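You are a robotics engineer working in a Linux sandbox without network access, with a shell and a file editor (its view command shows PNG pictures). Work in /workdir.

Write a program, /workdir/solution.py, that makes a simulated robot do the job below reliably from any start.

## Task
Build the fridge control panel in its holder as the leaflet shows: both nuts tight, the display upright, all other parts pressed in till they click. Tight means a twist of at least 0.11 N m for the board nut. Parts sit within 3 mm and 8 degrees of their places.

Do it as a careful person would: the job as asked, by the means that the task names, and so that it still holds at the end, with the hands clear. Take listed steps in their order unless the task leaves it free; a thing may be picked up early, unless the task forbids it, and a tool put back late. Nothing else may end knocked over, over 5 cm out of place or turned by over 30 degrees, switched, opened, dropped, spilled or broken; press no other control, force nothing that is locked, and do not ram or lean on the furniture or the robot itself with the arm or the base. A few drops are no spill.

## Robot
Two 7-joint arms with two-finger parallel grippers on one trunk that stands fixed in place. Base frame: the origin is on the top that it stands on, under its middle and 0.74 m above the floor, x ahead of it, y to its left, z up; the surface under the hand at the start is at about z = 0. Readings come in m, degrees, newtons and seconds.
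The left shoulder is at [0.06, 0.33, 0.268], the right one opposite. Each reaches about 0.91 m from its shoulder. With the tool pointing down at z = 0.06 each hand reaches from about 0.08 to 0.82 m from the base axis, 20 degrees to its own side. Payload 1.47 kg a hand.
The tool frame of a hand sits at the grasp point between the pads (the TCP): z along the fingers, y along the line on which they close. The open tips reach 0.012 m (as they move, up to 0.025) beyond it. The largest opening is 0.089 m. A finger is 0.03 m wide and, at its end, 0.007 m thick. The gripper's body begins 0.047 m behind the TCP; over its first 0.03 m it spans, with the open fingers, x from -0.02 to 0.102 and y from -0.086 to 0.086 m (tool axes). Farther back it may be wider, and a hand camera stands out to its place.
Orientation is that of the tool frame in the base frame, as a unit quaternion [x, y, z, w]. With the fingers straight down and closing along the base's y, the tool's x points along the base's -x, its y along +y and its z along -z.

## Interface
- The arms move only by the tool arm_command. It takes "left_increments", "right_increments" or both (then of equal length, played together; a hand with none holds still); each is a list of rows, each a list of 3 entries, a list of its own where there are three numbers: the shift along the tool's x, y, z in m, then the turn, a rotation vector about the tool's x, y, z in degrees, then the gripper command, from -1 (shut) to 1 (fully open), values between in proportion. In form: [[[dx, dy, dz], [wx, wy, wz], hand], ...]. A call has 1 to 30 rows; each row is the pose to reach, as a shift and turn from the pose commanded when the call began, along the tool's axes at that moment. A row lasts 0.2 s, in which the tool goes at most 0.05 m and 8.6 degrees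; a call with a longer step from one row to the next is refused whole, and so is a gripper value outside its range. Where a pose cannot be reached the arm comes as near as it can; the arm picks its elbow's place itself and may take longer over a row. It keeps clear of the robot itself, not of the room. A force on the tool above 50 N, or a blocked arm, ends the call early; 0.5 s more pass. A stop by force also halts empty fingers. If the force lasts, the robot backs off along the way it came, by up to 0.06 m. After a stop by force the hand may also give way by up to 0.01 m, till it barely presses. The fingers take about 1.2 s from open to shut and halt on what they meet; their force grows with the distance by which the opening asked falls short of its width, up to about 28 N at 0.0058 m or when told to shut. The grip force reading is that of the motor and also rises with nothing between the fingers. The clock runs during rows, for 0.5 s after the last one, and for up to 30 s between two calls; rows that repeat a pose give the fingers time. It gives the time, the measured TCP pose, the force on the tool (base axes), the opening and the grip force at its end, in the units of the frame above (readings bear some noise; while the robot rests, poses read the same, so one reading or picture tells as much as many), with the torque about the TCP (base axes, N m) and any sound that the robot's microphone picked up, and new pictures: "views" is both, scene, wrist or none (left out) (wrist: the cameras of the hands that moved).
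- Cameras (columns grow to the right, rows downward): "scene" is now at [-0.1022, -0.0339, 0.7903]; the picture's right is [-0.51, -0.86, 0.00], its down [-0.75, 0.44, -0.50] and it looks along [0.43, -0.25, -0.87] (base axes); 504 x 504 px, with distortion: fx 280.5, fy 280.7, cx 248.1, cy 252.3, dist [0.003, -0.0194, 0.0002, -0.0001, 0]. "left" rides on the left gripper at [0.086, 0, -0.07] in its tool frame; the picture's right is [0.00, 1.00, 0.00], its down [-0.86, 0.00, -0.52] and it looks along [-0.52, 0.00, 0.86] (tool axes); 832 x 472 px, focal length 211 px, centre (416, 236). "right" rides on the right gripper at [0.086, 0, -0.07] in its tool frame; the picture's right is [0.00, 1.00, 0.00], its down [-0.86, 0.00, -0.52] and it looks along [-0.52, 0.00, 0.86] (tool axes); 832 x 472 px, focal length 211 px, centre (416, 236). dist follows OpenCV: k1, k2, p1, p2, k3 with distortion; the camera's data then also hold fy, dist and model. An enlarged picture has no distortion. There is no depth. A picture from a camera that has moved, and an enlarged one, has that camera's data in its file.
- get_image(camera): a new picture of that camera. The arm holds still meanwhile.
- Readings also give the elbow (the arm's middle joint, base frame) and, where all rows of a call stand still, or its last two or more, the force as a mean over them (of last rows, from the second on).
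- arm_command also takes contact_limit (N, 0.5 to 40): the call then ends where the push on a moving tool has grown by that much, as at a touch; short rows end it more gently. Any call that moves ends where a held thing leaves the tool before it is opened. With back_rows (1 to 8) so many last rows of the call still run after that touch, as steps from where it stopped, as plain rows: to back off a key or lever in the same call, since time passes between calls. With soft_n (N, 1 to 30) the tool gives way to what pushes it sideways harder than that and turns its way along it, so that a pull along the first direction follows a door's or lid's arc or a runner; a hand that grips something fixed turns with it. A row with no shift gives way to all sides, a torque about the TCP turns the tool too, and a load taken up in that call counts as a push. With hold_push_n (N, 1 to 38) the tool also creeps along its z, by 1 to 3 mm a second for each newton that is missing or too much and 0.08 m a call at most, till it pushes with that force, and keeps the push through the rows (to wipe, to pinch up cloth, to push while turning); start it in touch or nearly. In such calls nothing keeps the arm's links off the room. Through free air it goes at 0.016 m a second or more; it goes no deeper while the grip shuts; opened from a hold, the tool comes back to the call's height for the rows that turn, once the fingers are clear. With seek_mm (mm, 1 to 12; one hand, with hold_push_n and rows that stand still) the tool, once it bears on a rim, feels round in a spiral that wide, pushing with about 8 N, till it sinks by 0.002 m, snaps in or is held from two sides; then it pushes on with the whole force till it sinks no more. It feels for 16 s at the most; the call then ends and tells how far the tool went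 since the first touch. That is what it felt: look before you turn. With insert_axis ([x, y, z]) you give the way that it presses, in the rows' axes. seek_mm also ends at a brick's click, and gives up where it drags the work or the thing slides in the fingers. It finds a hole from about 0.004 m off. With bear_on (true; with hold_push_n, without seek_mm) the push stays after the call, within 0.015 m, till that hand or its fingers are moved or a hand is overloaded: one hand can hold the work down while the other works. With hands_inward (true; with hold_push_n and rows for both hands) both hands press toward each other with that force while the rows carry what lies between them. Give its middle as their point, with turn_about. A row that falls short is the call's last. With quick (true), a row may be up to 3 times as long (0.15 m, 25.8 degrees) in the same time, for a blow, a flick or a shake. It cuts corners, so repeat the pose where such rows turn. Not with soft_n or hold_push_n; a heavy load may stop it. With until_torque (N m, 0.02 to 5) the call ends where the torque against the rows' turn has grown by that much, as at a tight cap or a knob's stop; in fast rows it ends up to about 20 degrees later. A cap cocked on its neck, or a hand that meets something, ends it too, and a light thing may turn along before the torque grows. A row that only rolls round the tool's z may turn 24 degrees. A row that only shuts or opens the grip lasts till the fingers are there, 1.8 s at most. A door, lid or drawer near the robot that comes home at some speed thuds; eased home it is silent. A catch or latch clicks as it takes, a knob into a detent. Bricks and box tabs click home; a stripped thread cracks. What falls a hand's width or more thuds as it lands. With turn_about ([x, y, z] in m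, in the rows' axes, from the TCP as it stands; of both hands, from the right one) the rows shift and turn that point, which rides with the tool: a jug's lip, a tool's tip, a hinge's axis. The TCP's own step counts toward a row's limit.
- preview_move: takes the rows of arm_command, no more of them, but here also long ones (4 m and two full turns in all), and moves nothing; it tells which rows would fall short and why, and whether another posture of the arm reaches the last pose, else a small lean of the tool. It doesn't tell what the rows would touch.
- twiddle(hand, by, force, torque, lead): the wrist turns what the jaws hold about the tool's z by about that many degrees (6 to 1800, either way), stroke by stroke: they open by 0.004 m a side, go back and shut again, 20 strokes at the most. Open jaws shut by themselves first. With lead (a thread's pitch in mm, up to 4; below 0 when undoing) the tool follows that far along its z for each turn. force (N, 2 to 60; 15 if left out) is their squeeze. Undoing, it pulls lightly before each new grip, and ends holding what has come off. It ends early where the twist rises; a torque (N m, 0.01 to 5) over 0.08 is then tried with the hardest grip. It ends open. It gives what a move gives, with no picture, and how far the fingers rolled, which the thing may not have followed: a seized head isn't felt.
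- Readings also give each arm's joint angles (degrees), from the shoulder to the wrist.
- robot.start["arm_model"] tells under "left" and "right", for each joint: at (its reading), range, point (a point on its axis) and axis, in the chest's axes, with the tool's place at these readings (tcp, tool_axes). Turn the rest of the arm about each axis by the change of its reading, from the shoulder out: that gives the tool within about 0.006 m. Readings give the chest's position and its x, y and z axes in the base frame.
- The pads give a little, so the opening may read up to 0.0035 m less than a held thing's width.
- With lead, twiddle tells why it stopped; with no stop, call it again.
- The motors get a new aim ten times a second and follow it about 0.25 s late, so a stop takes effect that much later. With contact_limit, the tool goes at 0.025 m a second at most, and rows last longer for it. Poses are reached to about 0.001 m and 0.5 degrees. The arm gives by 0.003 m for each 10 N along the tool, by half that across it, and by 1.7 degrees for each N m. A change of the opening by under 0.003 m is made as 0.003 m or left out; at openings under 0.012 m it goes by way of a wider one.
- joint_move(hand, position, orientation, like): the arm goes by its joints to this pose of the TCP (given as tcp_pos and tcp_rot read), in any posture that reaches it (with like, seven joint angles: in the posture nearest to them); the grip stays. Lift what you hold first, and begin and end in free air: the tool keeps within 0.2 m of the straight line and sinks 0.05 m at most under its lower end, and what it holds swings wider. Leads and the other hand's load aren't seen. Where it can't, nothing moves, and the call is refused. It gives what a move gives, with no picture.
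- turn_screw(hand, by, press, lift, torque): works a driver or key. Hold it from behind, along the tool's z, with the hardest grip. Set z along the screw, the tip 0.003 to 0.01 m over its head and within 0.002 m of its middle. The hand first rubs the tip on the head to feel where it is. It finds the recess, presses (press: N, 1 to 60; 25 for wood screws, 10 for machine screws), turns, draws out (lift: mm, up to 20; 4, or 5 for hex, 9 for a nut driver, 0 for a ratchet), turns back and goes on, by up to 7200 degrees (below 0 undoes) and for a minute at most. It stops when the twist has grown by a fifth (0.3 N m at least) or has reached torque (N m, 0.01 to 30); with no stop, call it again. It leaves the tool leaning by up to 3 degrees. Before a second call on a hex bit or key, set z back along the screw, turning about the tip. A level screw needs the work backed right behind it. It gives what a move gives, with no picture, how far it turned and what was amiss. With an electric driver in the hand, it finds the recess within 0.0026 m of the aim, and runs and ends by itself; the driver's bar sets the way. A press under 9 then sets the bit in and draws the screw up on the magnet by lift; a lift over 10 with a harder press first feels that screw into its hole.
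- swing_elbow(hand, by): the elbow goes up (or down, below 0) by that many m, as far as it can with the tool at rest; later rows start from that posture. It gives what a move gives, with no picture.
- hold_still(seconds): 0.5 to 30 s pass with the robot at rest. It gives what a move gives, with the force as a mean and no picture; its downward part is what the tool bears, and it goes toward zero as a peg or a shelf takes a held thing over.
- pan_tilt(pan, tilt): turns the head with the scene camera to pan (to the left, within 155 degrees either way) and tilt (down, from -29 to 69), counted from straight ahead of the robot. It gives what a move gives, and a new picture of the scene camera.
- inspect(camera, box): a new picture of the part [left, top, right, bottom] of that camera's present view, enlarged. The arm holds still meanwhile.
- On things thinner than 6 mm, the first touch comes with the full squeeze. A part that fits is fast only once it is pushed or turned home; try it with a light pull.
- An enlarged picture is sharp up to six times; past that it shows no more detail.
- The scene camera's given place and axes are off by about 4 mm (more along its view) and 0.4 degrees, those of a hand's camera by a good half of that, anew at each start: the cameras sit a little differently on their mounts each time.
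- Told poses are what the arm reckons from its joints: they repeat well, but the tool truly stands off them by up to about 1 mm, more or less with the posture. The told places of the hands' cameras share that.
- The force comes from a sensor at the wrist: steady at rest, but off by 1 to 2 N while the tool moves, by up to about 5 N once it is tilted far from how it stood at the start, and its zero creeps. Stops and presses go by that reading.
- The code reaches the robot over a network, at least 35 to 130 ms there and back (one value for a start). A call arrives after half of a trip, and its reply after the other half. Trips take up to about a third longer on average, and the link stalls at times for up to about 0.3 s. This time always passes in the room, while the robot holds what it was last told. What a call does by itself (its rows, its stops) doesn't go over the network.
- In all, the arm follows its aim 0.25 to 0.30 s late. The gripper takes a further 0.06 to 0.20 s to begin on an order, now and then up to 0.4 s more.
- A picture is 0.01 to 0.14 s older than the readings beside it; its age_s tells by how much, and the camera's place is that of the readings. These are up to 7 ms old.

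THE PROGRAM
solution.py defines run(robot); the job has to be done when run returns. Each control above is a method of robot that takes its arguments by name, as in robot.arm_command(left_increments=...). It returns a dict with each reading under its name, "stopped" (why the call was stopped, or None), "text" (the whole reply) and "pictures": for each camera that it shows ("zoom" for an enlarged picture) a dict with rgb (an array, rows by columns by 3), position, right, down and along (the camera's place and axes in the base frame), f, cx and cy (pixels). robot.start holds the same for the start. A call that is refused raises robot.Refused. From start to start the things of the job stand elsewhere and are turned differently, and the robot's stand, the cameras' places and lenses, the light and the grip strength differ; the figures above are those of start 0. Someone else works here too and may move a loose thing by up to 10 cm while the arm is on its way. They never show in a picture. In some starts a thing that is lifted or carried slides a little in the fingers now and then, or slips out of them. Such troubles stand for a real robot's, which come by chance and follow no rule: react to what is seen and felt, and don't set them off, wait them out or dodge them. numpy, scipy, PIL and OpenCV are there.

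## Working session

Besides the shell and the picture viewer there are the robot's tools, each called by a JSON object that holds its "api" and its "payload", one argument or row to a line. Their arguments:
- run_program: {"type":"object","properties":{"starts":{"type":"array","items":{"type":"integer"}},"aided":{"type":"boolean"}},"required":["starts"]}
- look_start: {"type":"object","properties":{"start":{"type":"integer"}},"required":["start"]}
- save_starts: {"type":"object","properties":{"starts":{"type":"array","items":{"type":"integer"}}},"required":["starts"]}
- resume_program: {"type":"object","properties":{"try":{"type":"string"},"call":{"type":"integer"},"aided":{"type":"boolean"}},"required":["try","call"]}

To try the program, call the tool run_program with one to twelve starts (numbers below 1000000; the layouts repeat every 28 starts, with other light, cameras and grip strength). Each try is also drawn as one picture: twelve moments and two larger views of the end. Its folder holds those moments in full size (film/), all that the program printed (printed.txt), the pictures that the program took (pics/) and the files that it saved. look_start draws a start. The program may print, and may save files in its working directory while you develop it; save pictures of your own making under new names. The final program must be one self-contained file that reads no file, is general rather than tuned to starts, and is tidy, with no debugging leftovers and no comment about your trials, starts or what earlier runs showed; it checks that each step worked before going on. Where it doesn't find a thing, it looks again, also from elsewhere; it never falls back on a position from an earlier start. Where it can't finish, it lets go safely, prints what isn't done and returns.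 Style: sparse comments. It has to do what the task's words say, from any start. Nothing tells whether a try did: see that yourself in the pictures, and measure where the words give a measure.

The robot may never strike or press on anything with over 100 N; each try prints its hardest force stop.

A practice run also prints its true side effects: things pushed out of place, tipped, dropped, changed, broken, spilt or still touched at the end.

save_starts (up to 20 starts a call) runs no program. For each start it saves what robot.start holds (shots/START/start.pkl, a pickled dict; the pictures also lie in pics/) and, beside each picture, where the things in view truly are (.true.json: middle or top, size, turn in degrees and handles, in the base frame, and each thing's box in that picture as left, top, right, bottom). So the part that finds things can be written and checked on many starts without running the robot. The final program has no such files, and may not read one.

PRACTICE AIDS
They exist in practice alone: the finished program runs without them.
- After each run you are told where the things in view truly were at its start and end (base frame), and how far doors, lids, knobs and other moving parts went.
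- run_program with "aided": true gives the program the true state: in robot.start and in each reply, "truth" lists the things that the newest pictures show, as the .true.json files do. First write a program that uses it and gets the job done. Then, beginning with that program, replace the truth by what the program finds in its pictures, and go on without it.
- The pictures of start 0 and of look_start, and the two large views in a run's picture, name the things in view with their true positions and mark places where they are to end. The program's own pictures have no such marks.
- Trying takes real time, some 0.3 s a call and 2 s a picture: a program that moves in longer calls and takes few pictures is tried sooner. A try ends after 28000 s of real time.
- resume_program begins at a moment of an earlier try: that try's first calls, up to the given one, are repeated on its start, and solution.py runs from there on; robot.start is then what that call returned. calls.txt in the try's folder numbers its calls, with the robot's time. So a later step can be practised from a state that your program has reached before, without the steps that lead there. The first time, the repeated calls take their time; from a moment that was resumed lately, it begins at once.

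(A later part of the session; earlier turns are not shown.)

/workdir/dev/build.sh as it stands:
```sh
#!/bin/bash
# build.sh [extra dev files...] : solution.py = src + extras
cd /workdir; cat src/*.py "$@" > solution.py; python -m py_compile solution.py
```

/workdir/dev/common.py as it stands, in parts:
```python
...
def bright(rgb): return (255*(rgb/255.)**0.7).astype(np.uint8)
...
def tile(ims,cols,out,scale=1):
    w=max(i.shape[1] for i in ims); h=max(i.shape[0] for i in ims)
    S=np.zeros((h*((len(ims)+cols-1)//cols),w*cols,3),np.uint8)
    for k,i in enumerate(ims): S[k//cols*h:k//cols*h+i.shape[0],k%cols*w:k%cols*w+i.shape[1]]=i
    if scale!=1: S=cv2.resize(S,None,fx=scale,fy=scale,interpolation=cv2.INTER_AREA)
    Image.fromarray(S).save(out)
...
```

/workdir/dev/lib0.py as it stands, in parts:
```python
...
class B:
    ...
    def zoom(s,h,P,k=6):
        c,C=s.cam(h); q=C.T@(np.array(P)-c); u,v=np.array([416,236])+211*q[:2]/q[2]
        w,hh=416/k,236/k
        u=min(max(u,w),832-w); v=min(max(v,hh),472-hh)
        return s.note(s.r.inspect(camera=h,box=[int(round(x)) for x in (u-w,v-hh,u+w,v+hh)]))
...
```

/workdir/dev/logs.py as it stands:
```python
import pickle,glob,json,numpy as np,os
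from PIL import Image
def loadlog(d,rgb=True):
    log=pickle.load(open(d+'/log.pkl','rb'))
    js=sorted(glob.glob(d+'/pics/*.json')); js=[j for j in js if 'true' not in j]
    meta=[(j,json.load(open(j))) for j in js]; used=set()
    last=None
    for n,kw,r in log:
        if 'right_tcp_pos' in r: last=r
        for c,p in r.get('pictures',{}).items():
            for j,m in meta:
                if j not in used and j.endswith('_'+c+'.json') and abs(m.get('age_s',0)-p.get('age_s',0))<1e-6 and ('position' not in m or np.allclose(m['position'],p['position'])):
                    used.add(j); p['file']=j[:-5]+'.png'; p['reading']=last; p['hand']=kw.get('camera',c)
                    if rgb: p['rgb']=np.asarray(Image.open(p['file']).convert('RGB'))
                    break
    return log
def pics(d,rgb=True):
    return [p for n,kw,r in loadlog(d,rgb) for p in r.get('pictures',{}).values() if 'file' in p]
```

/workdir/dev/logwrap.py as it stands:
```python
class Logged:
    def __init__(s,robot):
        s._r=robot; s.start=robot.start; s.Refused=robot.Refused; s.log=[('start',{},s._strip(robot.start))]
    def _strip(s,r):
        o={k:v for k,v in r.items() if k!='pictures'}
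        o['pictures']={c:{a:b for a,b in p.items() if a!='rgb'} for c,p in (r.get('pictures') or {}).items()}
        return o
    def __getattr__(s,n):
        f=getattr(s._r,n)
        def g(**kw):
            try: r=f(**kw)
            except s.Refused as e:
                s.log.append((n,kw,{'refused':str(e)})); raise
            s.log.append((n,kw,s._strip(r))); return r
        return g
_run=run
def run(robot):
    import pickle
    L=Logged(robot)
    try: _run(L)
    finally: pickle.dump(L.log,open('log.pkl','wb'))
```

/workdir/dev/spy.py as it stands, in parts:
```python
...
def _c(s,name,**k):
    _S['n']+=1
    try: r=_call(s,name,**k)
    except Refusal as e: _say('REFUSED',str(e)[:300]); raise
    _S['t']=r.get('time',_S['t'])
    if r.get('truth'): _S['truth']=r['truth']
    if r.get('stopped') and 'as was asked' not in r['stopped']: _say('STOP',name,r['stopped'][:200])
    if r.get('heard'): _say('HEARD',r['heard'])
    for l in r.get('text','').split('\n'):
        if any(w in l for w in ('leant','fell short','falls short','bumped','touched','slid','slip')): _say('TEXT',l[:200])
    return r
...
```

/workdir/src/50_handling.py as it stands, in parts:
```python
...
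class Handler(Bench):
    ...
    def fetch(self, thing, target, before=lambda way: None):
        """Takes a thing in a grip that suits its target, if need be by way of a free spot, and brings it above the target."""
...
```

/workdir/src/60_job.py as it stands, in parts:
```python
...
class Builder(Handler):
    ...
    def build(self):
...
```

```bash
cd /workdir && du -sh runs/019* && cat runs/019_start20/trace.txt | cut -c1-220
```

```text
21M	runs/019_start1
509M	runs/019_start11
15M	runs/019_start2
28M	runs/019_start20
15M	runs/019_start25
13M	runs/019_start6
  28 t37 survey holder[ 314.9 -164.4    0. ] board[145.4 -41.8  13.9] cover[ 500.3 -128.1    0. ] fuse rest[405.2   5.1   0. ] fuse[404.6   4.7  11.8] display[276.4  89.5   0. ] relay[504.8  71.6   0. ] nut[422.3  92.1  
  35 t52   fit measure_plate pin/plate s0.70 n492 d[0.3 0.1 0.1] r[ 0.  0. -0.] 
  38 t56   best board s0.87 m0.98 n865 d[ 0.5  0.4 -2. ] tilt0.7  TRUE err[ 0.   0.5 -0.1] yaw0.3 tilt0 z[0.012, 0.038]
  41 t59 sink -0.5 of 18 F[ 0.2 -0.2  0.2]
  43 t62 take == board right o29.9 lean0 q[ 37. -21.  40. 162.  23.  37. 151.]
  45 t64   fit measure_hold board s0.91 n573 d[ 1.1 -0.   0.6] r[-0.1  0.   0.1]  TRUE err[ 0.3 -0.3  0.6] yaw-0.0 tilt0 z[0.05, 0.077]
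  49 t67   fit measure_hold board s0.93 n573 d[-0.   0.  -0.1] r[-0.1 -0.  -0. ]  TRUE err[0.2 0.4 0.7] yaw0.0 tilt0 z[0.043, 0.07]
  54 t74 sink 0.4 of 18 F[-0.2 -0.1  1.6]
  57 t78   refine board s0.89 n865 d[-0.6  0.6  0.4] tilt0.5  TRUE err[-0.5 -0.2  0.4] yaw0.1 tilt0 z[0.026, 0.052]
  61 t83   best nut s0.95 m0.00 n106 d[ 0.2 -0.   0. ] tilt0.0  TRUE err[-0.5  0.1 -0.5] yaw0.0 tilt0 z[0.0, 0.011]
  63 t86 sink -0.2 of 18 F[-0.2  0.   0.1]
  65 t90 take == nut right o19.1 lean0 q[ 44.  26.   6. 107.  -4.  48. 112.]
  69 t95   fit measure_hold nut s0.97 n70 d[0.4 0.  0. ] r[-0. -0. -0.]  TRUE err[-0.3 -0.2  0.2] yaw0.0 tilt0 z[0.063, 0.074]
  69 t95   fit aim board s0.80 n63 d[-0.1 -0.3  0. ] r[0. 0. 0.]  TRUE err[-0.9 -0.   0. ] yaw0.2 tilt0 z[0.026, 0.052]
  69 t95   fit aim pin/plate s0.63 n32 d[0.9 0.4 0. ] r[0. 0. 0.] 
  74 t99   fit measure_hold nut s0.97 n70 d[-0.  0.  0.] r[0. 0. 0.]  TRUE err[ 0.3 -0.3  0.9] yaw0.0 tilt0 z[0.042, 0.053]
  74 t99   fit aim board s0.76 n58 d[ 0.1 -0.   0. ] r[0.  0.  0.1]  TRUE err[-0.9 -0.2  0. ] yaw0.2 tilt0 z[0.026, 0.052]
  76 t102 sink 6.8 of 15 F[ 0.1 -0.6  0.8]
 104 t202 STOP arm_command stopped in row 22 (right hand): the torque grew by the amount asked; the commanded pose is now the measured one
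 106 t205 stroke 96 7 0.1 True sum 2112
 107 t211 stroke 36 2 0.17 False sum 2148
 108 t218 stroke 36 2 0.17 False sum 2184
 109 t221 STOP arm_command stopped in row 9 (right hand): the torque grew by the amount asked; the commanded pose is now the measured one
 111 t224 stroke 36 2 0.17 True sum 2220
 112 t225 screw True
 117 t235 sink 2.1 of 15 F[-0.1  0.2  1.7]
 117 t235 touch 0.1
 119 t236   refine nut s0.77 n94 d[ 1.1 -1.   0. ] tilt0.0  TRUE err[-0.3 -0.2 -0. ] yaw0.0 tilt0 z[0.029, 0.04]
 123 t242   best nut s0.91 m0.00 n106 d[-1.3 -0.7  0. ] tilt0.0  TRUE err[-0.4 -0.2 -0.5] yaw0.0 tilt0 z[0.0, 0.011]
 128 t247 sink -0.0 of 18 F[ 0.1 -0.3  0.1]
 130 t252 take == nut right o19.6 lean0 q[ -2.  13.   1. 125.  -0.  42. 120.]
 133 t255   fit measure_hold nut s0.94 n74 d[-0.1  0.   0. ] r[0. 0. 0.]  TRUE err[-0.4 -0.2  0.5] yaw0.0 tilt0 z[0.064, 0.075]
 133 t255   fit aim board s0.77 n131 d[0.5 1.2 0. ] r[ 0.   0.  -0.2]  TRUE err[ 0.3  0.4 -0. ] yaw0.0 tilt0 z[0.026, 0.052]
 133 t255   fit aim pin/plate s0.65 n32 d[0.5 0.3 0. ] r[0. 0. 0.] 
 138 t259   fit measure_hold nut s0.93 n74 d[ 0. -0.  0.] r[-0. -0. -0.]  TRUE err[-0.5 -1.   0.6] yaw0.0 tilt0 z[0.042, 0.053]
 138 t259   fit aim board s0.68 n81 d[ 0.4 -0.1  0. ] r[0. 0. 0.]  TRUE err[ 0.2 -0.   0. ] yaw0.0 tilt0 z[0.026, 0.052]
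 140 t263 sink 5.8 of 15 F[0.8 0.  0.5]
 203 t472 STOP arm_command stopped in row 10 (right hand): the torque grew by the amount asked; the commanded pose is now the measured one
 205 t475 stroke 36 7 0.1 True sum 4380
 206 t481 stroke 36 2 0.17 False sum 4416
 207 t488 stroke 36 2 0.17 False sum 4452
 208 t494 stroke 36 2 0.17 False sum 4488
 209 t501 stroke 36 2 0.17 False sum 4524
 210 t508 stroke 36 2 0.17 False sum 4560
 211 t511 STOP arm_command stopped in row 8 (right hand): the torque grew by the amount asked; the commanded pose is now the measured one
 213 t514 stroke 36 2 0.17 True sum 4596
 214 t516 screw True
 219 t524 sink 2.8 of 15 F[ 0.2 -0.2  1.1]
 219 t524 touch 0.8
 221 t526   refine nut s0.75 n89 d[0.3 0.2 0. ] tilt0.0  TRUE err[ 0.4  0.2 -0. ] yaw0.0 tilt0 z[0.029, 0.04]
 225 t530   best fuse s0.97 m0.00 n96 d[ 0.  -0.7  0. ] tilt0.0  TRUE err[-0.4 -1.  -0.2] yaw-0.5 tilt9 z[0.012, 0.019]
 230 t535 sink 0.0 of 18 F[ 0.4 -0.4  0.4]
 232 t539 take == fuse right o6.4 lean25 q[ 63.  25. -12. 108. -15.  66. 141.]
 234 t540   fit measure_hold fuse s0.97 n25 d[-0.8 -0.1  0. ] r[ 0. -0.  0.]  TRUE err[ 0.  -0.3 -0.3] yaw0.2 tilt8 z[0.064, 0.071]
 234 t540   fit aim board s0.86 n143 d[ 0.4 -0.2  0. ] r[ 0.   0.  -0.3]  TRUE err[ 0.  -0.4  0. ] yaw-0.2 tilt0 z[0.026, 0.052]
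 237 t542   fit measure_hold fuse s0.93 n26 d[0.1 0.  0. ] r[0. 0. 0.]  TRUE err[-0.2 -0.2 -0.2] yaw-0.3 tilt8 z[0.046, 0.054]
 237 t542   fit aim board s0.94 n124 d[-0.1 -0.1  0. ] r[ 0.  0. -0.]  TRUE err[-0.1 -0.3  0. ] yaw-0.2 tilt0 z[0.026, 0.052]
 239 t545 sink 3.9 of 13 F[ 0.   0.3 -1. ]
 248 t558 sink 6.1 of 13 F[-0.1 -0.2  0.3]
 248 t558 touch 4.1
 249 t560 HEARD snap
 250 t561 push True ((12, 20, 28, 37),)
 252 t562   refine fuse s0.94 n96 d[-1.1  0.2  0. ] tilt0.0  TRUE err[-0.8 -0.1  0. ] yaw-0.3 tilt22 z[0.034, 0.042]
 255 t566   best buzzer s0.95 m0.00 n70 d[-0.3 -0.5  0. ] tilt0.0  TRUE err[-0.4  0.6 -0.5] yaw0.0 tilt0 z[0.0, 0.017]
 258 t570 sink 0.7 of 18 F[ 0.  -0.1  0.6]
 260 t574 take == buzzer right o16.1 lean0 q[ 44.  -8. -20. 149.  -4.  39.  88.]
 262 t575   fit measure_hold buzzer s0.77 n50 d[0.5 0.4 0. ] r[-0. -0.  0.]  TRUE err[ 0.6 -0.6  0.2] yaw0.0 tilt1 z[0.064, 0.081]
 262 t575   fit aim board s0.96 n233 d[-0.5 -0.4  0. ] r[0.  0.  0.1]  TRUE err[-0.4  0.2  0. ] yaw-0.1 tilt0 z[0.026, 0.052]
 264 t576   fit measure_hold buzzer s0.67 n50 d[0.7 0.  0. ] r[ 0. -0.  0.]  TRUE err[ 0.6 -0.7  0.7] yaw0.0 tilt0 z[0.038, 0.055]
 264 t576   fit aim board s0.93 n185 d[0. 0. 0.] r[ 0.  0. -0.]  TRUE err[-0.4  0.1  0. ] yaw-0.1 tilt0 z[0.026, 0.052]
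 266 t579 sink 6.6 of 10 F[0.  0.  0.6]
 269 t581   fit measure_hold buzzer s0.71 n50 d[-0.  -0.1  0. ] r[ 0. -0.  0.]  TRUE err[-0.1 -1.7  0. ] yaw0.0 tilt0 z[0.038, 0.055]
 269 t581   fit aim board s0.92 n185 d[0.4 0.1 0. ] r[0. 0. 0.]  TRUE err[-0.3 -0.3  0. ] yaw-0.1 tilt0 z[0.026, 0.052]
 273 t585 sink 5.1 of 10 F[ 0.  -0.5  0.1]
 277 t588   fit measure_hold buzzer s0.70 n50 d[-0.  0.  0.] r[-0.  0.  0.]  TRUE err[ 0.2 -1.6  0.1] yaw0.0 tilt0 z[0.037, 0.054]
 277 t588   fit aim board s0.93 n184 d[-0.2  0.1  0. ] r[ 0.  0. -0.]  TRUE err[-0.2 -0.1  0. ] yaw-0.1 tilt0 z[0.026, 0.052]
 279 t591 sink 3.5 of 10 F[ 0.3 -0.1  0.8]
 282 t596 push False ((9, 16),)
 288 t605 sink 3.6 of 10 F[ 0.4 -0.6  0.8]
 288 t605 touch 1.6
 290 t608 HEARD snap
 291 t609 push True ((12, 20, 28, 37),)
 293 t610   refine buzzer s0.86 n48 d[0.6 2.4 0. ] tilt0.0  TRUE err[-0.6  1.3 -0.5] yaw0.0 tilt0 z[0.029, 0.046]
 298 t616   best relay s0.73 m0.00 n136 d[1.1 1.1 0. ] tilt0.0  TRUE err[-0.2  0.7  0. ] yaw-0.5 tilt0 z[0.0, 0.018]
 300 t619 sink 0.3 of 18 F[-0.3  0.   0.3]
 302 t623 take == relay right o20.0 lean0 q[ 42.  33.  -0.  94.   0.  54. 142.]
 305 t627   fit measure_hold relay s0.60 n65 d[0.4 0.1 0. ] r[ 0.  -0.   0.1]  TRUE err[0.  0.8 0.1] yaw0.0 tilt0 z[0.064, 0.082]
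 305 t627   fit aim board s0.93 n220 d[-0.9  0.8  0. ] r[ 0.  0. -0.]  TRUE err[-0.4 -0.2  0. ] yaw-0.1 tilt0 z[0.026, 0.052]
 310 t631   fit measure_hold relay s0.59 n64 d[ 0.2 -0.1  0. ] r[-0. -0.  0.]  TRUE err[-0.3  0.5  0.5] yaw0.0 tilt1 z[0.038, 0.057]
 310 t631   fit aim board s0.89 n132 d[-0.2 -0.   0. ] r[0. 0. 0.]  TRUE err[-0.4  0.1  0. ] yaw-0.1 tilt0 z[0.026, 0.052]
 313 t635 sink 2.1 of 10 F[ 0.  -0.5  0.8]
 316 t640 push False ((9, 16),)
 323 t650 sink 3.2 of 10 F[ 0.2 -0.3  0.6]
 323 t650 touch 1.2
 326 t655 HEARD snap
 327 t656 push True ((12, 20, 28, 37),)
 329 t657   refine relay s0.71 n105 d[0.2 1.6 0. ] tilt0.0  TRUE err[-0.1  1.7  0. ] yaw0.1 tilt0 z[0.029, 0.047]
 333 t663   best display s0.99 m1.00 n196 d[ 0.2 -0.5  0. ] tilt0.0  TRUE err[-0.4  0.   0. ] yaw0.4 tilt0 z[0.0, 0.018]
 336 t667 sink 0.2 of 18 F[ 0.1 -0.3  0.3]
 338 t671 take == display right o24.0 lean0 q[ 49.  11.  13. 126.  -4.  42. -10.]
 341 t675   fit measure_hold display s0.91 n149 d[ 0.4 -0.1  0. ] r[-0.  -0.   0.1]  TRUE err[-0.5 -0.1 -0.5] yaw-0.1 tilt0 z[0.065, 0.083]
 341 t675   fit aim board s0.88 n179 d[ 0.2 -0.2  0. ] r[0. 0. 0.]  TRUE err[-0.6 -0.1 -0. ] yaw-0.1 tilt0 z[0.026, 0.052]
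 343 t676   fit measure_hold display s0.88 n149 d[-0.3  0.   0. ] r[ 0.  -0.  -0.1]  TRUE err[-0.3  0.6 -0.2] yaw0.0 tilt0 z[0.038, 0.056]
 343 t676   fit aim board s0.88 n157 d[-0.3  0.2  0. ] r[ 0.   0.  -0.1]  TRUE err[-0.4  0.2 -0. ] yaw-0.2 tilt0 z[0.026, 0.052]
 345 t679 sink 4.1 of 10 F[ 0.1 -0.6  0.1]
 348 t684 push False ((9, 16),)
 357 t695 sink 3.3 of 10 F[0.4 0.1 0.2]
 357 t695 touch 1.3
 359 t698 HEARD snap
 360 t699 push True ((12, 20, 28, 37),)
 362 t700   refine display s0.78 n156 d[0.  0.8 0. ] tilt0.0  TRUE err[0.5 1.  0. ] yaw-0.1 tilt0 z[0.029, 0.047]
 366 t705   fit measure_plate pin/plate s0.81 n164 d[-0.6  0.4  0.8] r[0. 0. 0.] 
 370 t710   best cover s0.89 m0.99 n388 d[ 0.  -0.3  0. ] tilt0.0  TRUE err[-0.7 -0.4 -0. ] yaw0.6 tilt0 z[0.0, 0.034]
 372 t714 sink 0.6 of 18 F[ 0.6 -0.4  0.1]
 374 t718 take == cover right o56.1 lean0 q[ 23.  12.   2. 124.  -0.  44. 112.]
 377 t720   fit measure_hold cover s0.79 n257 d[ 1.2 -0.2 -0.8] r[-0.5 -0.2 -0. ]  TRUE err[ 0.3 -0.2 -0.6] yaw0.0 tilt0 z[0.063, 0.098]
 379 t721   fit measure_hold cover s0.82 n257 d[ 0.1 -0.1  0. ] r[-0.3  0.  -0. ]  TRUE err[-0.2 -0.6  0.2] yaw-0.0 tilt0 z[0.035, 0.069]
 383 t728 sink 2.2 of 18 F[ 0.1 -0.4  0.4]
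 386 t732 push False ((9, 16),)
 395 t744 sink 3.0 of 10 F[-0.2 -0.4  0.7]
 395 t744 touch 1.0
 397 t748 HEARD snap
 398 t748 push True ((12, 20, 28, 37),)
 400 t749   refine cover s0.95 n245 d[ 0.3 -0.3  0. ] tilt0.0  TRUE err[-0.3 -0.4 -0. ] yaw0.0 tilt0 z[0.018, 0.052]
 404 t754   best orange cap s0.94 m0.00 n68 d[-0.4  0.3  0. ] tilt0.0  TRUE err[-0.6 -0.2  0. ] yaw0.0 tilt0 z[0.0, 0.016]
 406 t757 sink -0.4 of 18 F[0.3 0.1 0.5]
 408 t761 take == orange cap right o14.7 lean0 q[ -4. -46. -11. 176. -10.  50. 145.]
 411 t764   fit measure_hold orange cap s0.90 n31 d[0.5 0.1 0. ] r[0. 0. 0.]  TRUE err[-0.1 -1.2  0.7] yaw0.0 tilt0 z[0.07, 0.086]
 411 t764   fit aim cover s0.97 n92 d[ 0.2 -0.2  0. ] r[ 0.  0. -0.]  TRUE err[-0.5 -0.6  0. ] yaw0.0 tilt0 z[0.018, 0.052]
 411 t764   fit aim pin/plate s0.76 n24 d[ 0.8 -0.2  0. ] r[0. 0. 0.] 
 414 t766   fit measure_hold orange cap s0.89 n31 d[ 0. -0.  0.] r[ 0. -0. -0.]  TRUE err[-0.3 -1.4  0.5] yaw0.0 tilt0 z[0.056, 0.072]
 414 t766   fit aim cover s0.90 n70 d[ 0.3 -0.   0. ] r[ 0.  0. -0.]  TRUE err[-0.6 -0.9  0. ] yaw0.0 tilt0 z[0.018, 0.052]
 416 t770 sink 2.7 of 11 F[-0.1  0.   1. ]
 417 t772 HEARD snap
 418 t773 push True ((9, 16),)
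 421 t775   refine orange cap s0.73 n68 d[-0.3 -0.5  0. ] tilt0.0  TRUE err[ 0.2 -1.4  0. ] yaw0.0 tilt0 z[0.046, 0.062]
 425 t781   best blue cap s0.85 m0.00 n68 d[-1.9 -0.4  0. ] tilt0.0  TRUE err[-0.4  0.3  0. ] yaw0.0 tilt0 z[0.0, 0.016]
 427 t785 sink 0.1 of 18 F[-0.2 -0.3  0.3]
 429 t788 take == blue cap right o14.7 lean0 q[  6.  10. -12. 127.   3.  44. 112.]
 432 t791   fit measure_hold blue cap s0.87 n31 d[1.4 0.  0. ] r[0. 0. 0.]  TRUE err[-0.5 -1.1  1.2] yaw0.0 tilt0 z[0.073, 0.089]
 432 t791   fit aim cover s0.97 n100 d[-0.2 -0.1  0. ] r[0. 0. 0.]  TRUE err[-0.7 -0.7  0. ] yaw0.0 tilt0 z[0.018, 0.052]
 432 t791   fit aim pin/plate s0.75 n24 d[ 0.8 -0.3  0. ] r[0. 0. 0.] 
 434 t792   fit measure_hold blue cap s0.91 n31 d[0.1 0.  0. ] r[ 0. -0.  0.]  TRUE err[ 0.5 -1.1  1. ] yaw0.0 tilt0 z[0.055, 0.071]
 434 t792   fit aim cover s0.85 n78 d[-0.1  0.3  0. ] r[ 0.  0. -0.]  TRUE err[-0.3 -0.6  0. ] yaw0.0 tilt0 z[0.018, 0.052]
 436 t796 sink 3.1 of 11 F[-0.2 -0.6  1.2]
 437 t797 HEARD snap
 438 t798 push True ((9, 16),)
 441 t801   refine blue cap s0.66 n68 d[-0.1  2.1  0. ] tilt0.0  TRUE err[0.6 1.4 0. ] yaw0.0 tilt0 z[0.046, 0.062]
 445 t806   best green cap s0.82 m0.00 n68 d[ 0.3 -0.3  0. ] tilt0.0  TRUE err[-0.4 -0.2  0. ] yaw0.0 tilt0 z[0.0, 0.016]
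 448 t811 sink 0.6 of 18 F[ 0.   0.  -0.1]
 450 t814 take == green cap right o14.7 lean25 q[-16. -36.  24. 167.   3.  69. 150.]
 453 t820 sink 5.2 of 16 F[0.4 0.1 0.2]
 455 t824 put_down 
 458 t828   best green cap s0.82 m0.00 n68 d[0.3 0.4 0. ] tilt0.0  TRUE err[-0.7  0.4  0. ] yaw0.0 tilt0 z[0.0, 0.016]
 460 t830 sink -0.1 of 18 F[ 0.4 -0.5  0. ]
 462 t834 take == green cap right o14.3 lean0 q[-37. -36.  21. 168.  17.  47. 119.]
 464 t836   fit measure_hold green cap s0.76 n28 d[0.6 0.  0. ] r[-0.  0. -0.]  TRUE err[-0.5 -0.3  0.7] yaw0.0 tilt0 z[0.073, 0.089]
 464 t836   fit aim cover s0.96 n78 d[ 0.1 -0.3  0. ] r[0. 0. 0.]  TRUE err[-0.6 -0.7 -0. ] yaw0.0 tilt0 z[0.018, 0.052]
 464 t836   fit aim pin/plate s0.75 n24 d[ 0.7 -0.3  0. ] r[0. 0. 0.] 
 468 t839   fit measure_hold green cap s0.81 n28 d[0.1 0.  0. ] r[ 0. -0. -0.]  TRUE err[-0.3 -0.7 -0.2] yaw0.0 tilt0 z[0.056, 0.072]
 468 t839   fit aim cover s0.81 n50 d[ 0.2 -0.3  0. ] r[0. 0. 0.]  TRUE err[-0.9 -0.9 -0. ] yaw0.1 tilt0 z[0.018, 0.052]
 470 t843 sink 1.1 of 11 F[0.  0.1 0.5]
 471 t845 HEARD snap
 472 t845 push True ((9, 16),)
 475 t848   refine green cap s0.66 n68 d[-0.1 -0.3  0. ] tilt0.0  TRUE err[ 0.1 -0.3  0. ] yaw0.0 tilt0 z[0.046, 0.062]
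```

```bash
cd /workdir && python - <<'EOF'
s=open('dev/spy.py').read()
s=s.replace("    _S['n']+=1\n","    _S['n']+=1\n    if _S['n']>1100 or _S['t']>2200: raise SystemError('dev budget')\n")
open('dev/spy.py','w').write(s)
EOF
for s in 6 2 25; do echo "--- $s"; cut -c1-200 runs/019_start$s/trace.txt | head -40 | grep -v survey; done; echo --- 1; grep -n . runs/019_start1/trace.txt | sed -n '45,75p' | cut -c1-220
```

```text
--- 6
  38 t57   fit measure_plate pin/plate s0.72 n491 d[-0.7 -0.7  0.1] r[0. 0. 0.] 
  43 t63   best board s0.86 m0.98 n823 d[-0.8  0.9  0.6] tilt0.5  TRUE err[-1.5  0.3 -0.1] yaw-0.1 tilt0 z[0.012, 0.038]
  45 t66 sink 0.1 of 18 F[-0.2 -0.4  0.1]
  47 t70 take == board right o30.1 lean0 q[ 146.   23. -120.  157. -148.  -40.   92.]
  52 t74   fit measure_hold board s0.85 n635 d[0.4 0.  0.1] r[-0.1 -0.1  0. ]  TRUE err[-0.1  0.1  0.4] yaw0.3 tilt0 z[0.051, 0.077]
  55 t76   fit measure_hold board s0.85 n632 d[ 0. -0.  0.] r[-0.2 -0.  -0. ]  TRUE err[-0.8 -0.6  0.8] yaw0.3 tilt0 z[0.042, 0.068]
  57 t82 sink 2.0 of 18 F[-0.1 -0.5  0.6]
  60 t85   refine board s0.87 n827 d[-1.5 -0.5  0.2] tilt0.7  TRUE err[-1.  -0.   0.2] yaw0.3 tilt0 z[0.026, 0.052]
  67 t95   best nut s0.92 m0.00 n106 d[-0.1  1.   0. ] tilt0.0  TRUE err[ 0.5  0.5 -0.5] yaw0.0 tilt0 z[0.0, 0.011]
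  69 t98 sink 0.1 of 18 F[-0.1 -0.1  0.2]
  71 t102 take == nut right o19.6 lean0 q[ -7. -11.  21. 153.   6.  37.  38.]
  73 t104   fit measure_hold nut s0.94 n61 d[0.5 0.  0. ] r[-0.  0. -0.]  TRUE err[ 0.8  0.2 -0.4] yaw0.0 tilt0 z[0.065, 0.076]
  73 t104   fit aim board s0.85 n59 d[-0.1  0.9  0. ] r[0.  0.  0.1]  TRUE err[-0.2  0.2  0. ] yaw0.3 tilt0 z[0.026, 0.052]
  73 t104   fit aim pin/plate s0.74 n32 d[0.2 0.9 0. ] r[0. 0. 0.] 
  76 t106   fit measure_hold nut s0.93 n74 d[-0.1 -0.   0. ] r[-0. -0. -0.]  TRUE err[ 0.6  1.  -0.7] yaw0.0 tilt0 z[0.044, 0.055]
  76 t106   fit aim board s0.79 n58 d[-0.2 -0.4  0. ] r[0.  0.  0.1]  TRUE err[-0.6  0.4  0. ] yaw0.5 tilt0 z[0.026, 0.052]
  78 t109 sink 5.1 of 15 F[-0.3 -0.1  0.2]
 103 t209 STOP arm_command stopped in row 22 (right hand): the torque grew by the amount asked; the commanded pose is now the measured one
 107 t214 stroke 96 7 0.1 True sum 2112
 108 t220 stroke 36 2 0.17 False sum 2148
 109 t224 STOP arm_command stopped in row 13 (right hand): the torque grew by the amount asked; the commanded pose is now the measured one
 111 t226 stroke 36 2 0.17 True sum 2184
 112 t228 screw True
 117 t236 sink 7.0 of 15 F[-1.8 -0.7  4.8]
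 117 t236 touch 5.0
 117 t236 RAISE fit GiveUp a nut is not tight
 118 t237 recover 
--- 2
  34 t53   fit measure_plate pin/plate s0.72 n458 d[-2.5 -1.7  0. ] r[ 0.   0.  -0.1] 
  38 t60   best board s0.90 m0.99 n774 d[-1.5 -1.9  0.3] tilt1.0  TRUE err[-0.  -1.5 -0.4] yaw0.6 tilt0 z[0.012, 0.038]
  42 t64 sink 0.1 of 18 F[ 0.   0.  -0.1]
  44 t67 take == board right o30.0 lean20 q[ 22. -39.  25. 174.  -1.  55. -52.]
  45 t69 STOP joint_move stopped (right hand): the held thing left the tool; the commanded pose is now the measured one
  45 t69 RAISE fit Trouble the right arm was stopped on its way
  46 t71 recover 
  77 t187 RAISE search GiveUp the board is nowhere to be seen
  77 t187 recover 
--- 25
  35 t49   fit measure_plate pin/plate s0.68 n493 d[-1.6  0.3  0.1] r[0.  0.  0.1] 
  38 t52 REFUSED joint_move was refused: it found no way there; nothing moved
  41 t57 REFUSED joint_move was refused: it found no way there; nothing moved
  47 t67 REFUSED joint_move was refused: it found no way there; nothing moved
  49 t70 REFUSED joint_move was refused: it found no way there; nothing moved
  49 t70 RAISE take Trouble there is no free way for the right arm
  49 t70 recover 
  58 t84   fit measure_plate pin/plate s0.65 n493 d[-0.4 -0.  -0.2] r[ 0.   0.  -0.1] 
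  61 t88 REFUSED joint_move was refused: it found no way there; nothing moved
  63 t92 REFUSED joint_move was refused: it found no way there; nothing moved
  69 t101 REFUSED joint_move was refused: it found no way there; nothing moved
  71 t104 REFUSED joint_move was refused: it found no way there; nothing moved
  71 t104 RAISE take Trouble there is no free way for the right arm
  71 t104 recover 
  81 t119   fit measure_plate pin/plate s0.66 n493 d[-0.1  0.1  0.3] r[0. 0. 0.] 
  84 t123 REFUSED joint_move was refused: it found no way there; nothing moved
  86 t126 REFUSED joint_move was refused: it found no way there; nothing moved
  92 t136 REFUSED joint_move was refused: it found no way there; nothing moved
  94 t138 REFUSED joint_move was refused: it found no way there; nothing moved
  94 t138 RAISE take Trouble there is no free way for the right arm
  94 t138 recover 
 103 t152   fit measure_plate pin/plate s0.66 n493 d[ 0.2 -0.  -0. ] r[ 0.  0. -0.] 
 106 t156 REFUSED joint_move was refused: it found no way there; nothing moved
 108 t159 REFUSED joint_move was refused: it found no way there; nothing moved
 114 t169 REFUSED joint_move was refused: it found no way there; nothing moved
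 116 t171 REFUSED joint_move was refused: it found no way there; nothing moved
 116 t171 RAISE take Trouble there is no free way for the right arm
 116 t171 recover 
 125 t186   fit measure_plate pin/plate s0.66 n493 d[ 0.2 -0.1  0.1] r[0. 0. 0.] 
 128 t190 REFUSED joint_move was refused: it found no way there; nothing moved
 130 t193 REFUSED joint_move was refused: it found no way there; nothing moved
 136 t202 REFUSED joint_move was refused: it found no way there; nothing moved
 138 t205 REFUSED joint_move was refused: it found no way there; nothing moved
 138 t205 RAISE take Trouble there is no free way for the right arm
 138 t205 recover 
 147 t219   fit measure_plate pin/plate s0.64 n493 d[-0.4  0.2 -0. ] r[ 0.  0. -0.] 
 150 t223 REFUSED joint_move was refused: it found no way there; nothing moved
 152 t225 REFUSED joint_move was refused: it found no way there; nothing moved
 158 t235 REFUSED joint_move was refused: it found no way there; nothing moved
--- 1
45: 227 t513 STOP arm_command stopped in row 9 (right hand): the torque grew by the amount asked; the commanded pose is now the measured one
46: 229 t516 stroke 36 7 0.1 True sum 4344
47: 230 t522 stroke 36 2 0.17 False sum 4380
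48: 231 t527 STOP arm_command stopped in row 17 (right hand): the torque grew by the amount asked; the commanded pose is now the measured one
49: 233 t530 stroke 36 2 0.17 True sum 4416
50: 234 t531 screw True
51: 240 t541 sink 3.0 of 15 F[ 0.4 -0.6  0.7]
52: 240 t541 touch 1.0
53: 242 t542   refine nut s0.72 n88 d[0.  0.4 0. ] tilt0.0  TRUE err[0.9 0.2 0. ] yaw0.0 tilt0 z[0.029, 0.04]
54: 246 t547   best fuse s0.94 m0.00 n96 d[ 1.  -0.7  0. ] tilt0.0  TRUE err[ 0.7 -0.1 -0.2] yaw0.8 tilt9 z[0.012, 0.019]
55: 248 t550 sink 0.0 of 18 F[ 0.2 -0.4  0. ]
56: 250 t554 take == fuse right o6.4 lean25 q[ 61.  25.  -9. 106. -12.  69. 148.]
57: 252 t555   fit measure_hold fuse s0.98 n26 d[-1. -0.  0.] r[-0. -0. -0.]  TRUE err[0.5 0.1 0.4] yaw0.5 tilt9 z[0.063, 0.071]
58: 252 t555   fit aim board s0.89 n152 d[1.4 0.1 0. ] r[ 0.   0.  -0.1]  TRUE err[ 0.5 -0.6  0. ] yaw0.1 tilt0 z[0.026, 0.052]
59: 257 t558   fit measure_hold fuse s0.98 n25 d[0. 0. 0.] r[ 0.  0. -0.]  TRUE err[0.1 0.4 0.3] yaw0.4 tilt9 z[0.046, 0.054]
60: 257 t558   fit aim board s0.95 n125 d[-0.1 -0.4  0. ] r[ 0.   0.  -0.1]  TRUE err[ 0.2 -0.4  0. ] yaw0.0 tilt0 z[0.026, 0.052]
61: 260 t563 sink 4.5 of 13 F[ 0.3 -0.3  0.4]
62: 266 t573 sink 7.0 of 13 F[ 0.  -0.6  0.3]
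63: 266 t573 touch 5.0
64: 267 t575 HEARD snap
65: 268 t576 push True ((12, 20, 28, 37),)
66: 270 t577   refine fuse s0.96 n96 d[-0.   1.7  0. ] tilt0.0  TRUE err[0.1 0.2 0. ] yaw-0.3 tilt24 z[0.034, 0.042]
67: 273 t582   best buzzer s0.81 m0.00 n70 d[2.3 0.  0. ] tilt0.0  TRUE err[ 1.2  0.2 -0.5] yaw0.0 tilt0 z[0.0, 0.017]
68: 275 t585 sink 4.5 of 18 F[ 0.4 -0.5  0.1]
69: 275 t585 RAISE take Trouble the fingers do not get round the buzzer
70: 276 t587 recover 
71: 279 t590   best buzzer s0.81 m0.00 n70 d[-0.1  0.2  0. ] tilt0.0  TRUE err[ 1.1  0.4 -0.5] yaw0.0 tilt0 z[0.0, 0.017]
72: 281 t594 sink 3.8 of 18 F[-0.4 -0.9  1.1]
73: 281 t594 RAISE take Trouble the fingers do not get round the buzzer
74: 282 t596 recover 
75: 285 t598   best buzzer s0.81 m0.00 n70 d[0.1 0.  0. ] tilt0.0  TRUE err[ 1.2  0.5 -0.5] yaw0.0 tilt0 z[0.0, 0.017]
```

```bash
cd /workdir && grep -v '  fit' runs/019_start11/trace.txt | head -75 | cut -c1-200 | tail -52
```

```text
 134 t262 sink 4.9 of 16 F[ 0.4  0.5 -0.4]
 136 t265 put_down 
 139 t268   best nut s0.93 m0.00 n106 d[0.9 0.1 0. ] tilt0.0  TRUE err[-0.1  0.1 -0.5] yaw0.0 tilt0 z[0.0, 0.011]
 143 t273 sink -0.5 of 18 F[-0.2 -0.1  0.4]
 145 t277 take == nut right o19.9 lean0 q[-34. -32.  18. 169.  14.  42. 151.]
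 155 t290 sink 6.3 of 15 F[0.5 0.6 0.9]
 219 t492 STOP arm_command stopped in row 12 (right hand): the torque grew by the amount asked; the commanded pose is now the measured one
 221 t494 stroke 36 7 0.1 True sum 4308
 222 t500 stroke 36 2 0.17 False sum 4344
 223 t507 stroke 36 2 0.17 False sum 4380
 224 t511 STOP arm_command stopped in row 9 (right hand): the torque grew by the amount asked; the commanded pose is now the measured one
 226 t514 stroke 36 2 0.17 True sum 4416
 227 t515 screw True
 235 t527 sink 1.4 of 15 F[-0.2  0.1  0.5]
 235 t527 touch -0.6
 237 t528   refine nut s0.81 n96 d[ 0.1 -0.4  0. ] tilt0.0  TRUE err[-0.3 -0.7  0. ] yaw0.0 tilt0 z[0.029, 0.04]
 241 t535   best fuse s0.97 m0.00 n96 d[-1.2 -0.8  0. ] tilt0.0  TRUE err[ 0.2 -0.7 -0.2] yaw0.1 tilt9 z[0.012, 0.019]
 244 t539 sink 0.8 of 18 F[ 0.6  0.1 -0.4]
 246 t543 take == fuse right o6.2 lean20 q[ 58.  28.  -6. 102. -12.  66. -37.]
 255 t552 sink 4.4 of 13 F[ 0.6  0.6 -0.2]
 262 t562 sink 6.0 of 13 F[-0.2  0.1  0.6]
 262 t562 touch 4.0
 264 t566 HEARD snap
 265 t566 push True ((12, 20, 28, 37),)
 267 t568   refine fuse s0.83 n96 d[0.2 2.2 0. ] tilt0.0  TRUE err[-0.6  0.6  0. ] yaw-0.1 tilt3 z[0.035, 0.042]
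 271 t573   best buzzer s0.98 m0.00 n70 d[-1.1  0.4  0. ] tilt0.0  TRUE err[-0.4  0.  -0.5] yaw0.0 tilt0 z[0.0, 0.017]
 273 t576 sink 0.5 of 18 F[-0.2 -0.2 -0.2]
 275 t580 take == buzzer right o16.0 lean0 q[ 40.  28.  -0. 102.   0.  50. 100.]
 287 t591 sink 5.1 of 10 F[-0.3  0.   0.1]
 295 t599 sink 4.7 of 10 F[-0.3  0.   0. ]
 305 t608 sink 2.8 of 10 F[-0.4 -0.3  1. ]
 307 t612 HEARD snap
 308 t612 push True ((9, 16),)
 311 t616   refine buzzer s0.70 n70 d[0.1 1.7 0. ] tilt0.0  TRUE err[ 0.3  2.  -0.5] yaw0.0 tilt0 z[0.029, 0.046]
 316 t625   best relay s0.87 m0.00 n136 d[-1.3 -1.1  0. ] tilt0.0  TRUE err[-0.4 -0.7  0. ] yaw0.4 tilt0 z[0.0, 0.018]
 318 t628 sink 0.8 of 18 F[-0.2 -0.2 -1.3]
 320 t632 take == relay right o19.9 lean25 q[  41.    2.   12.  150. -150.  -46.   35.]
 323 t638 sink 4.9 of 16 F[ 0.1 -0.1 -1.5]
 325 t642 put_down 
 328 t646   best relay s0.87 m0.00 n136 d[-0.4 -0.3  0. ] tilt0.0  TRUE err[-0.4 -0.3  0. ] yaw0.1 tilt0 z[0.0, 0.018]
 332 t651 sink 0.1 of 18 F[-0.4  0.2 -1.6]
 334 t655 take == relay right o19.9 lean25 q[  43.   10.    2.  139. -158.  -51.   28.]
 338 t660 sink 4.6 of 16 F[-0.1  0.  -0.9]
 340 t664 put_down 
 343 t668   best relay s0.85 m0.00 n136 d[0.3 0.1 0. ] tilt0.0  TRUE err[-0.7 -0.9  0. ] yaw0.2 tilt0 z[0.0, 0.018]
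 348 t674 sink -0.6 of 18 F[-0.3 -0.3 -1.2]
 350 t678 take == relay right o19.9 lean25 q[  44.   11.    1.  139. -158.  -51.   27.]
 353 t683 sink 5.0 of 16 F[-0.3 -0.1 -1.3]
 355 t686 put_down 
 358 t690   best relay s0.88 m0.00 n136 d[0.1 0.2 0. ] tilt0.0  TRUE err[-0.9 -0.8  0. ] yaw-0.1 tilt0 z[0.0, 0.018]
 360 t694 sink 0.2 of 18 F[-0.3  0.  -1.6]
 362 t698 take == relay right o19.9 lean25 q[  44.   10.    1.  139. -158.  -51.   27.]
```

```bash
cd /workdir && cd runs/019_start11/pics && ls | awk -F_ '$1+0>330' | xargs rm -f; cd /workdir; grep survey runs/019_start11/trace.txt | head -1 | cut -c1-600; rm -f /tmp/s.png; python - <<'EOF'
import sys; sys.path.insert(0,'dev')
from common import *
def last(d,lo,hi): return [f for f in sorted(glob.glob(d+'/pics/*zoom.png')) if lo<=int(os.path.basename(f).split('_')[0])<=hi]
fs=last('runs/019_start1',272,274)+last('runs/019_start6',72,77)+last('runs/019_start2',37,39)+last('runs/019_start2',46,77)[:2]
print(fs)
tile([bright(np.asarray(Image.open(f).convert('RGB'))) for f in fs],3,'/tmp/s.png',.65)
for d,lo,hi in (('runs/019_start2',42,48),('runs/019_start25',35,42),('runs/019_start6',100,118)):
    log=loadlog(d,False)
    for i in range(lo,hi+1):
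        n,kw,r=log[i]
        if 'refused' in r: print(i,n,np.array(kw['position']).round(3),np.round(kw['like']),r['refused'][:60])
        else: print(i,n,r.get('right_tcp_pos'),r.get('right_joint angles'),r.get('right_opening'),r.get('right_contact_force'),r.get('right_moment'),r.get('time'),np.round(kw.get('like',[])))
EOF
```

```text
  29 t38 survey holder[ 316.1 -164.3    0. ] board[ 216.5 -138.6   12.6] cover[ 481. -165.    0.] fuse rest[411.1  44.2   0. ] fuse[410.4  44.1  11.8] display[ 403.2 -194.5    0. ] relay[  72.  -122.6    0. ] nut[415.7 -89.2   0. ] nut[ 235.  -354.4    0. ] orange cap[ 377.7 -348.5    0. ] blue cap[ 173.9 -334.2    0. ] green cap[ 416.7 -140.3    0. ] buzzer[502.7  35.6   0. ] wall-0.508 leaflet[ 533.1 -173.5    0. ]
['runs/019_start6/pics/073_zoom.png', 'runs/019_start2/pics/046_zoom.png', 'runs/019_start2/pics/063_zoom.png']
42 arm_command [0.2249, -0.253, 0.043] [18.1, -28.4, 29.0, 176.3, -3.2, 42.6, -47.6] 0.0433 [0.0, 0.0, -0.1] [-0.02, 0.0, 0.0] 64.1 []
43 arm_command [0.225, -0.2529, 0.0433] [18.2, -28.5, 29.0, 176.3, -3.2, 42.6, -47.7] 0.03 [0.1, 0.0, 1.4] [0.01, -0.02, 0.04] 65.9 []
44 arm_command [0.2247, -0.2531, 0.082] [22.3, -39.1, 24.9, 174.5, -0.7, 54.9, -51.9] 0.03 [0.0, -0.1, -0.7] [0.02, -0.01, 0.0] 67.3 []
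45 joint_move [0.2563, -0.2341, 0.1253] [16.9, -35.4, 8.2, 164.2, 6.7, 61.8, -8.3] 0.0 [0.4, 0.2, 0.1] [-0.02, 0.06, 0.01] 69.2 [ 16. -39.   4. 164.   8.  61.  12.]
46 arm_command [0.2558, -0.2339, 0.1245] [16.9, -35.4, 8.3, 164.3, 6.7, 61.7, -8.3] 0.0433 [-0.1, 0.3, 0.2] [-0.03, -0.02, 0.02] 71.0 []
47 arm_command [0.2558, -0.2339, 0.1245] [16.9, -35.3, 8.3, 164.3, 6.7, 61.7, -8.3] 0.0885 [-0.2, 0.3, 0.2] [-0.04, -0.02, 0.02] 73.1 []
48 joint_move [0.2825, -0.2794, 0.1757] [-2.2, -35.9, 14.1, 154.9, 7.3, 73.6, 47.0] 0.0885 [-0.1, 0.1, 0.1] [-0.01, -0.02, 0.02] 75.0 [ -2. -36.  14. 155.   7.  74.  47.]
35 inspect None None None None None None []
36 arm_command [0.3143, -0.3357, 0.0937] [95.4, -14.3, -87.4, 141.9, 157.8, -40.9, 114.8] 0.0435 [0.1, 0.1, 0.1] [-0.01, 0.01, 0.0] 50.9 []
37 joint_move [0.2454, -0.3112, 0.0837] [73.1, -20.3, -61.7, 154.2, 158.6, -39.3, 127.3] 0.0435 [0.5, -0.1, 0.3] [0.01, 0.08, 0.01] 52.3 [ 76. -22. -64. 154. 156. -40. 130.]
38 joint_move [ 0.193 -0.316  0.079] [ 56. -30. -40. 167. 155. -39. 146.] it found no way there; nothing moved
39 joint_move [0.2522, -0.3075, 0.0787] [66.2, -22.7, -53.8, 157.7, 155.4, -34.5, 55.9] 0.0435 [0.3, 0.1, 0.1] [-0.02, 0.03, -0.01] 54.9 [ 67. -23. -54. 158. 155. -35.  57.]
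40 joint_move [0.2606, -0.3035, 0.0759] [61.1, -26.0, -46.0, 161.6, 149.7, -30.3, -11.5] 0.0435 [0.2, -0.2, 0.3] [0.02, 0.02, 0.0] 57.0 [ 60. -26. -46. 161. 151. -30. -13.]
41 joint_move [ 0.193 -0.316  0.079] [ 56. -30. -40. 167. 155. -39. -34.] it found no way there; nothing moved
42 joint_move [0.4007, -0.4138, 0.145] [45.7, -23.8, -34.3, 161.8, 98.0, -29.6, 4.5] 0.0435 [0.7, 0.2, 0.5] [-0.03, 0.1, -0.07] 59.1 [ 49. -25. -37. 162.  96. -31.   6.]
100 arm_command [0.3157, -0.3032, 0.059] [-21.9, -25.1, 34.8, 170.0, 25.4, 34.1, 126.7] 0.0193 [-1.8, 0.0, 3.6] [-0.04, -0.02, 0.01] 191.1 []
101 arm_command [0.3156, -0.3029, 0.0595] [-21.2, -25.3, 34.0, 170.2, 25.5, 33.9, 126.4] 0.0196 [-1.1, -0.3, 3.6] [0.0, -0.02, 0.0] 197.3 []
102 arm_command [0.3159, -0.3027, 0.0592] [-20.8, -25.0, 33.6, 170.1, 24.9, 33.8, 126.8] 0.02 [-1.1, 0.3, 3.6] [0.02, 0.0, 0.0] 203.2 []
103 arm_command [0.317, -0.3025, 0.06] [-19.5, -24.8, 32.0, 170.2, 23.9, 33.4, 122.2] 0.02 [0.4, 6.8, 1.5] [-0.07, -0.2, -0.08] 209.3 []
104 arm_command [0.3166, -0.3019, 0.0606] [-19.4, -25.2, 32.0, 170.2, 23.9, 33.7, 122.3] 0.0259 [-0.3, -0.1, 0.0] [0.01, -0.06, -0.02] 211.1 []
105 arm_command [0.3148, -0.3037, 0.057] [-20.8, -24.4, 32.9, 170.2, 24.7, 33.5, 126.7] 0.0259 [-0.1, -0.1, 0.3] [0.01, -0.02, -0.02] 211.9 []
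106 arm_command [0.3161, -0.3028, 0.0594] [-20.7, -25.0, 33.5, 170.0, 24.1, 33.8, 127.2] 0.0259 [-0.2, -0.2, 0.4] [0.03, -0.03, -0.02] 212.7 []
107 arm_command [0.3159, -0.3031, 0.0593] [-20.5, -25.1, 33.0, 170.2, 24.8, 33.6, 126.9] 0.0259 [-0.2, -0.3, 0.3] [0.04, -0.03, -0.02] 213.5 []
108 arm_command [0.316, -0.3026, 0.0598] [-20.4, -25.2, 33.2, 170.2, 24.6, 33.8, 127.3] 0.02 [-1.0, -0.5, 2.0] [-0.05, -0.03, -0.03] 219.6 []
109 arm_command [0.3156, -0.3025, 0.0604] [-16.2, -24.8, 28.2, 170.7, 21.1, 33.0, 106.4] 0.0193 [-0.2, 0.1, 1.8] [-0.05, -0.05, -0.08] 223.6 []
110 arm_command [0.3155, -0.3025, 0.0603] [-16.2, -24.7, 28.2, 170.7, 21.1, 33.0, 106.2] 0.0252 [-0.2, 0.0, 0.2] [-0.01, -0.04, -0.01] 225.0 []
111 arm_command [0.3165, -0.3028, 0.0599] [-20.5, -24.9, 32.9, 169.9, 24.5, 34.0, 127.0] 0.0252 [-0.4, 0.0, 0.2] [-0.01, -0.06, -0.01] 226.4 []
112 arm_command [0.3161, -0.3026, 0.0596] [-20.5, -24.9, 32.9, 170.0, 24.5, 33.9, 126.9] 0.0252 [-0.5, 0.1, 0.3] [-0.01, -0.08, -0.01] 227.6 []
113 arm_command [0.3155, -0.3022, 0.0966] [-19.4, -34.2, 30.0, 168.0, 23.6, 45.1, 126.7] 0.0252 [-0.5, 0.1, -0.1] [-0.01, -0.07, -0.02] 229.0 []
114 arm_command [0.3156, -0.3022, 0.0965] [-19.4, -34.1, 30.0, 168.0, 23.6, 45.1, 126.7] 0.0 [-0.5, 0.1, 0.1] [-0.01, -0.07, -0.03] 230.6 []
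115 joint_move [0.3141, -0.3026, 0.0963] [-18.0, -34.3, 28.6, 168.4, 22.4, 44.8, 79.6] 0.0 [-0.3, 0.1, 0.4] [-0.01, -0.04, -0.02] 232.4 [-19. -34.  29. 168.  23.  45.  79.]
116 arm_command [0.315, -0.3026, 0.0773] [-18.4, -29.6, 30.1, 169.4, 22.9, 39.1, 79.7] 0.0 [-0.5, 0.0, 0.2] [0.0, -0.06, -0.02] 233.2 []
117 arm_command [0.3154, -0.3026, 0.0693] [-18.6, -27.6, 30.6, 169.9, 23.1, 36.7, 79.7] 0.0 [-1.8, -0.7, 4.8] [-0.08, 0.0, -0.01] 235.7 []
118 arm_command [0.3149, -0.3023, 0.0959] [-17.9, -34.1, 28.6, 168.4, 22.3, 44.6, 79.6] 0.0 [-0.3, 0.0, 0.0] [0.01, -0.05, -0.01] 236.9 []
```

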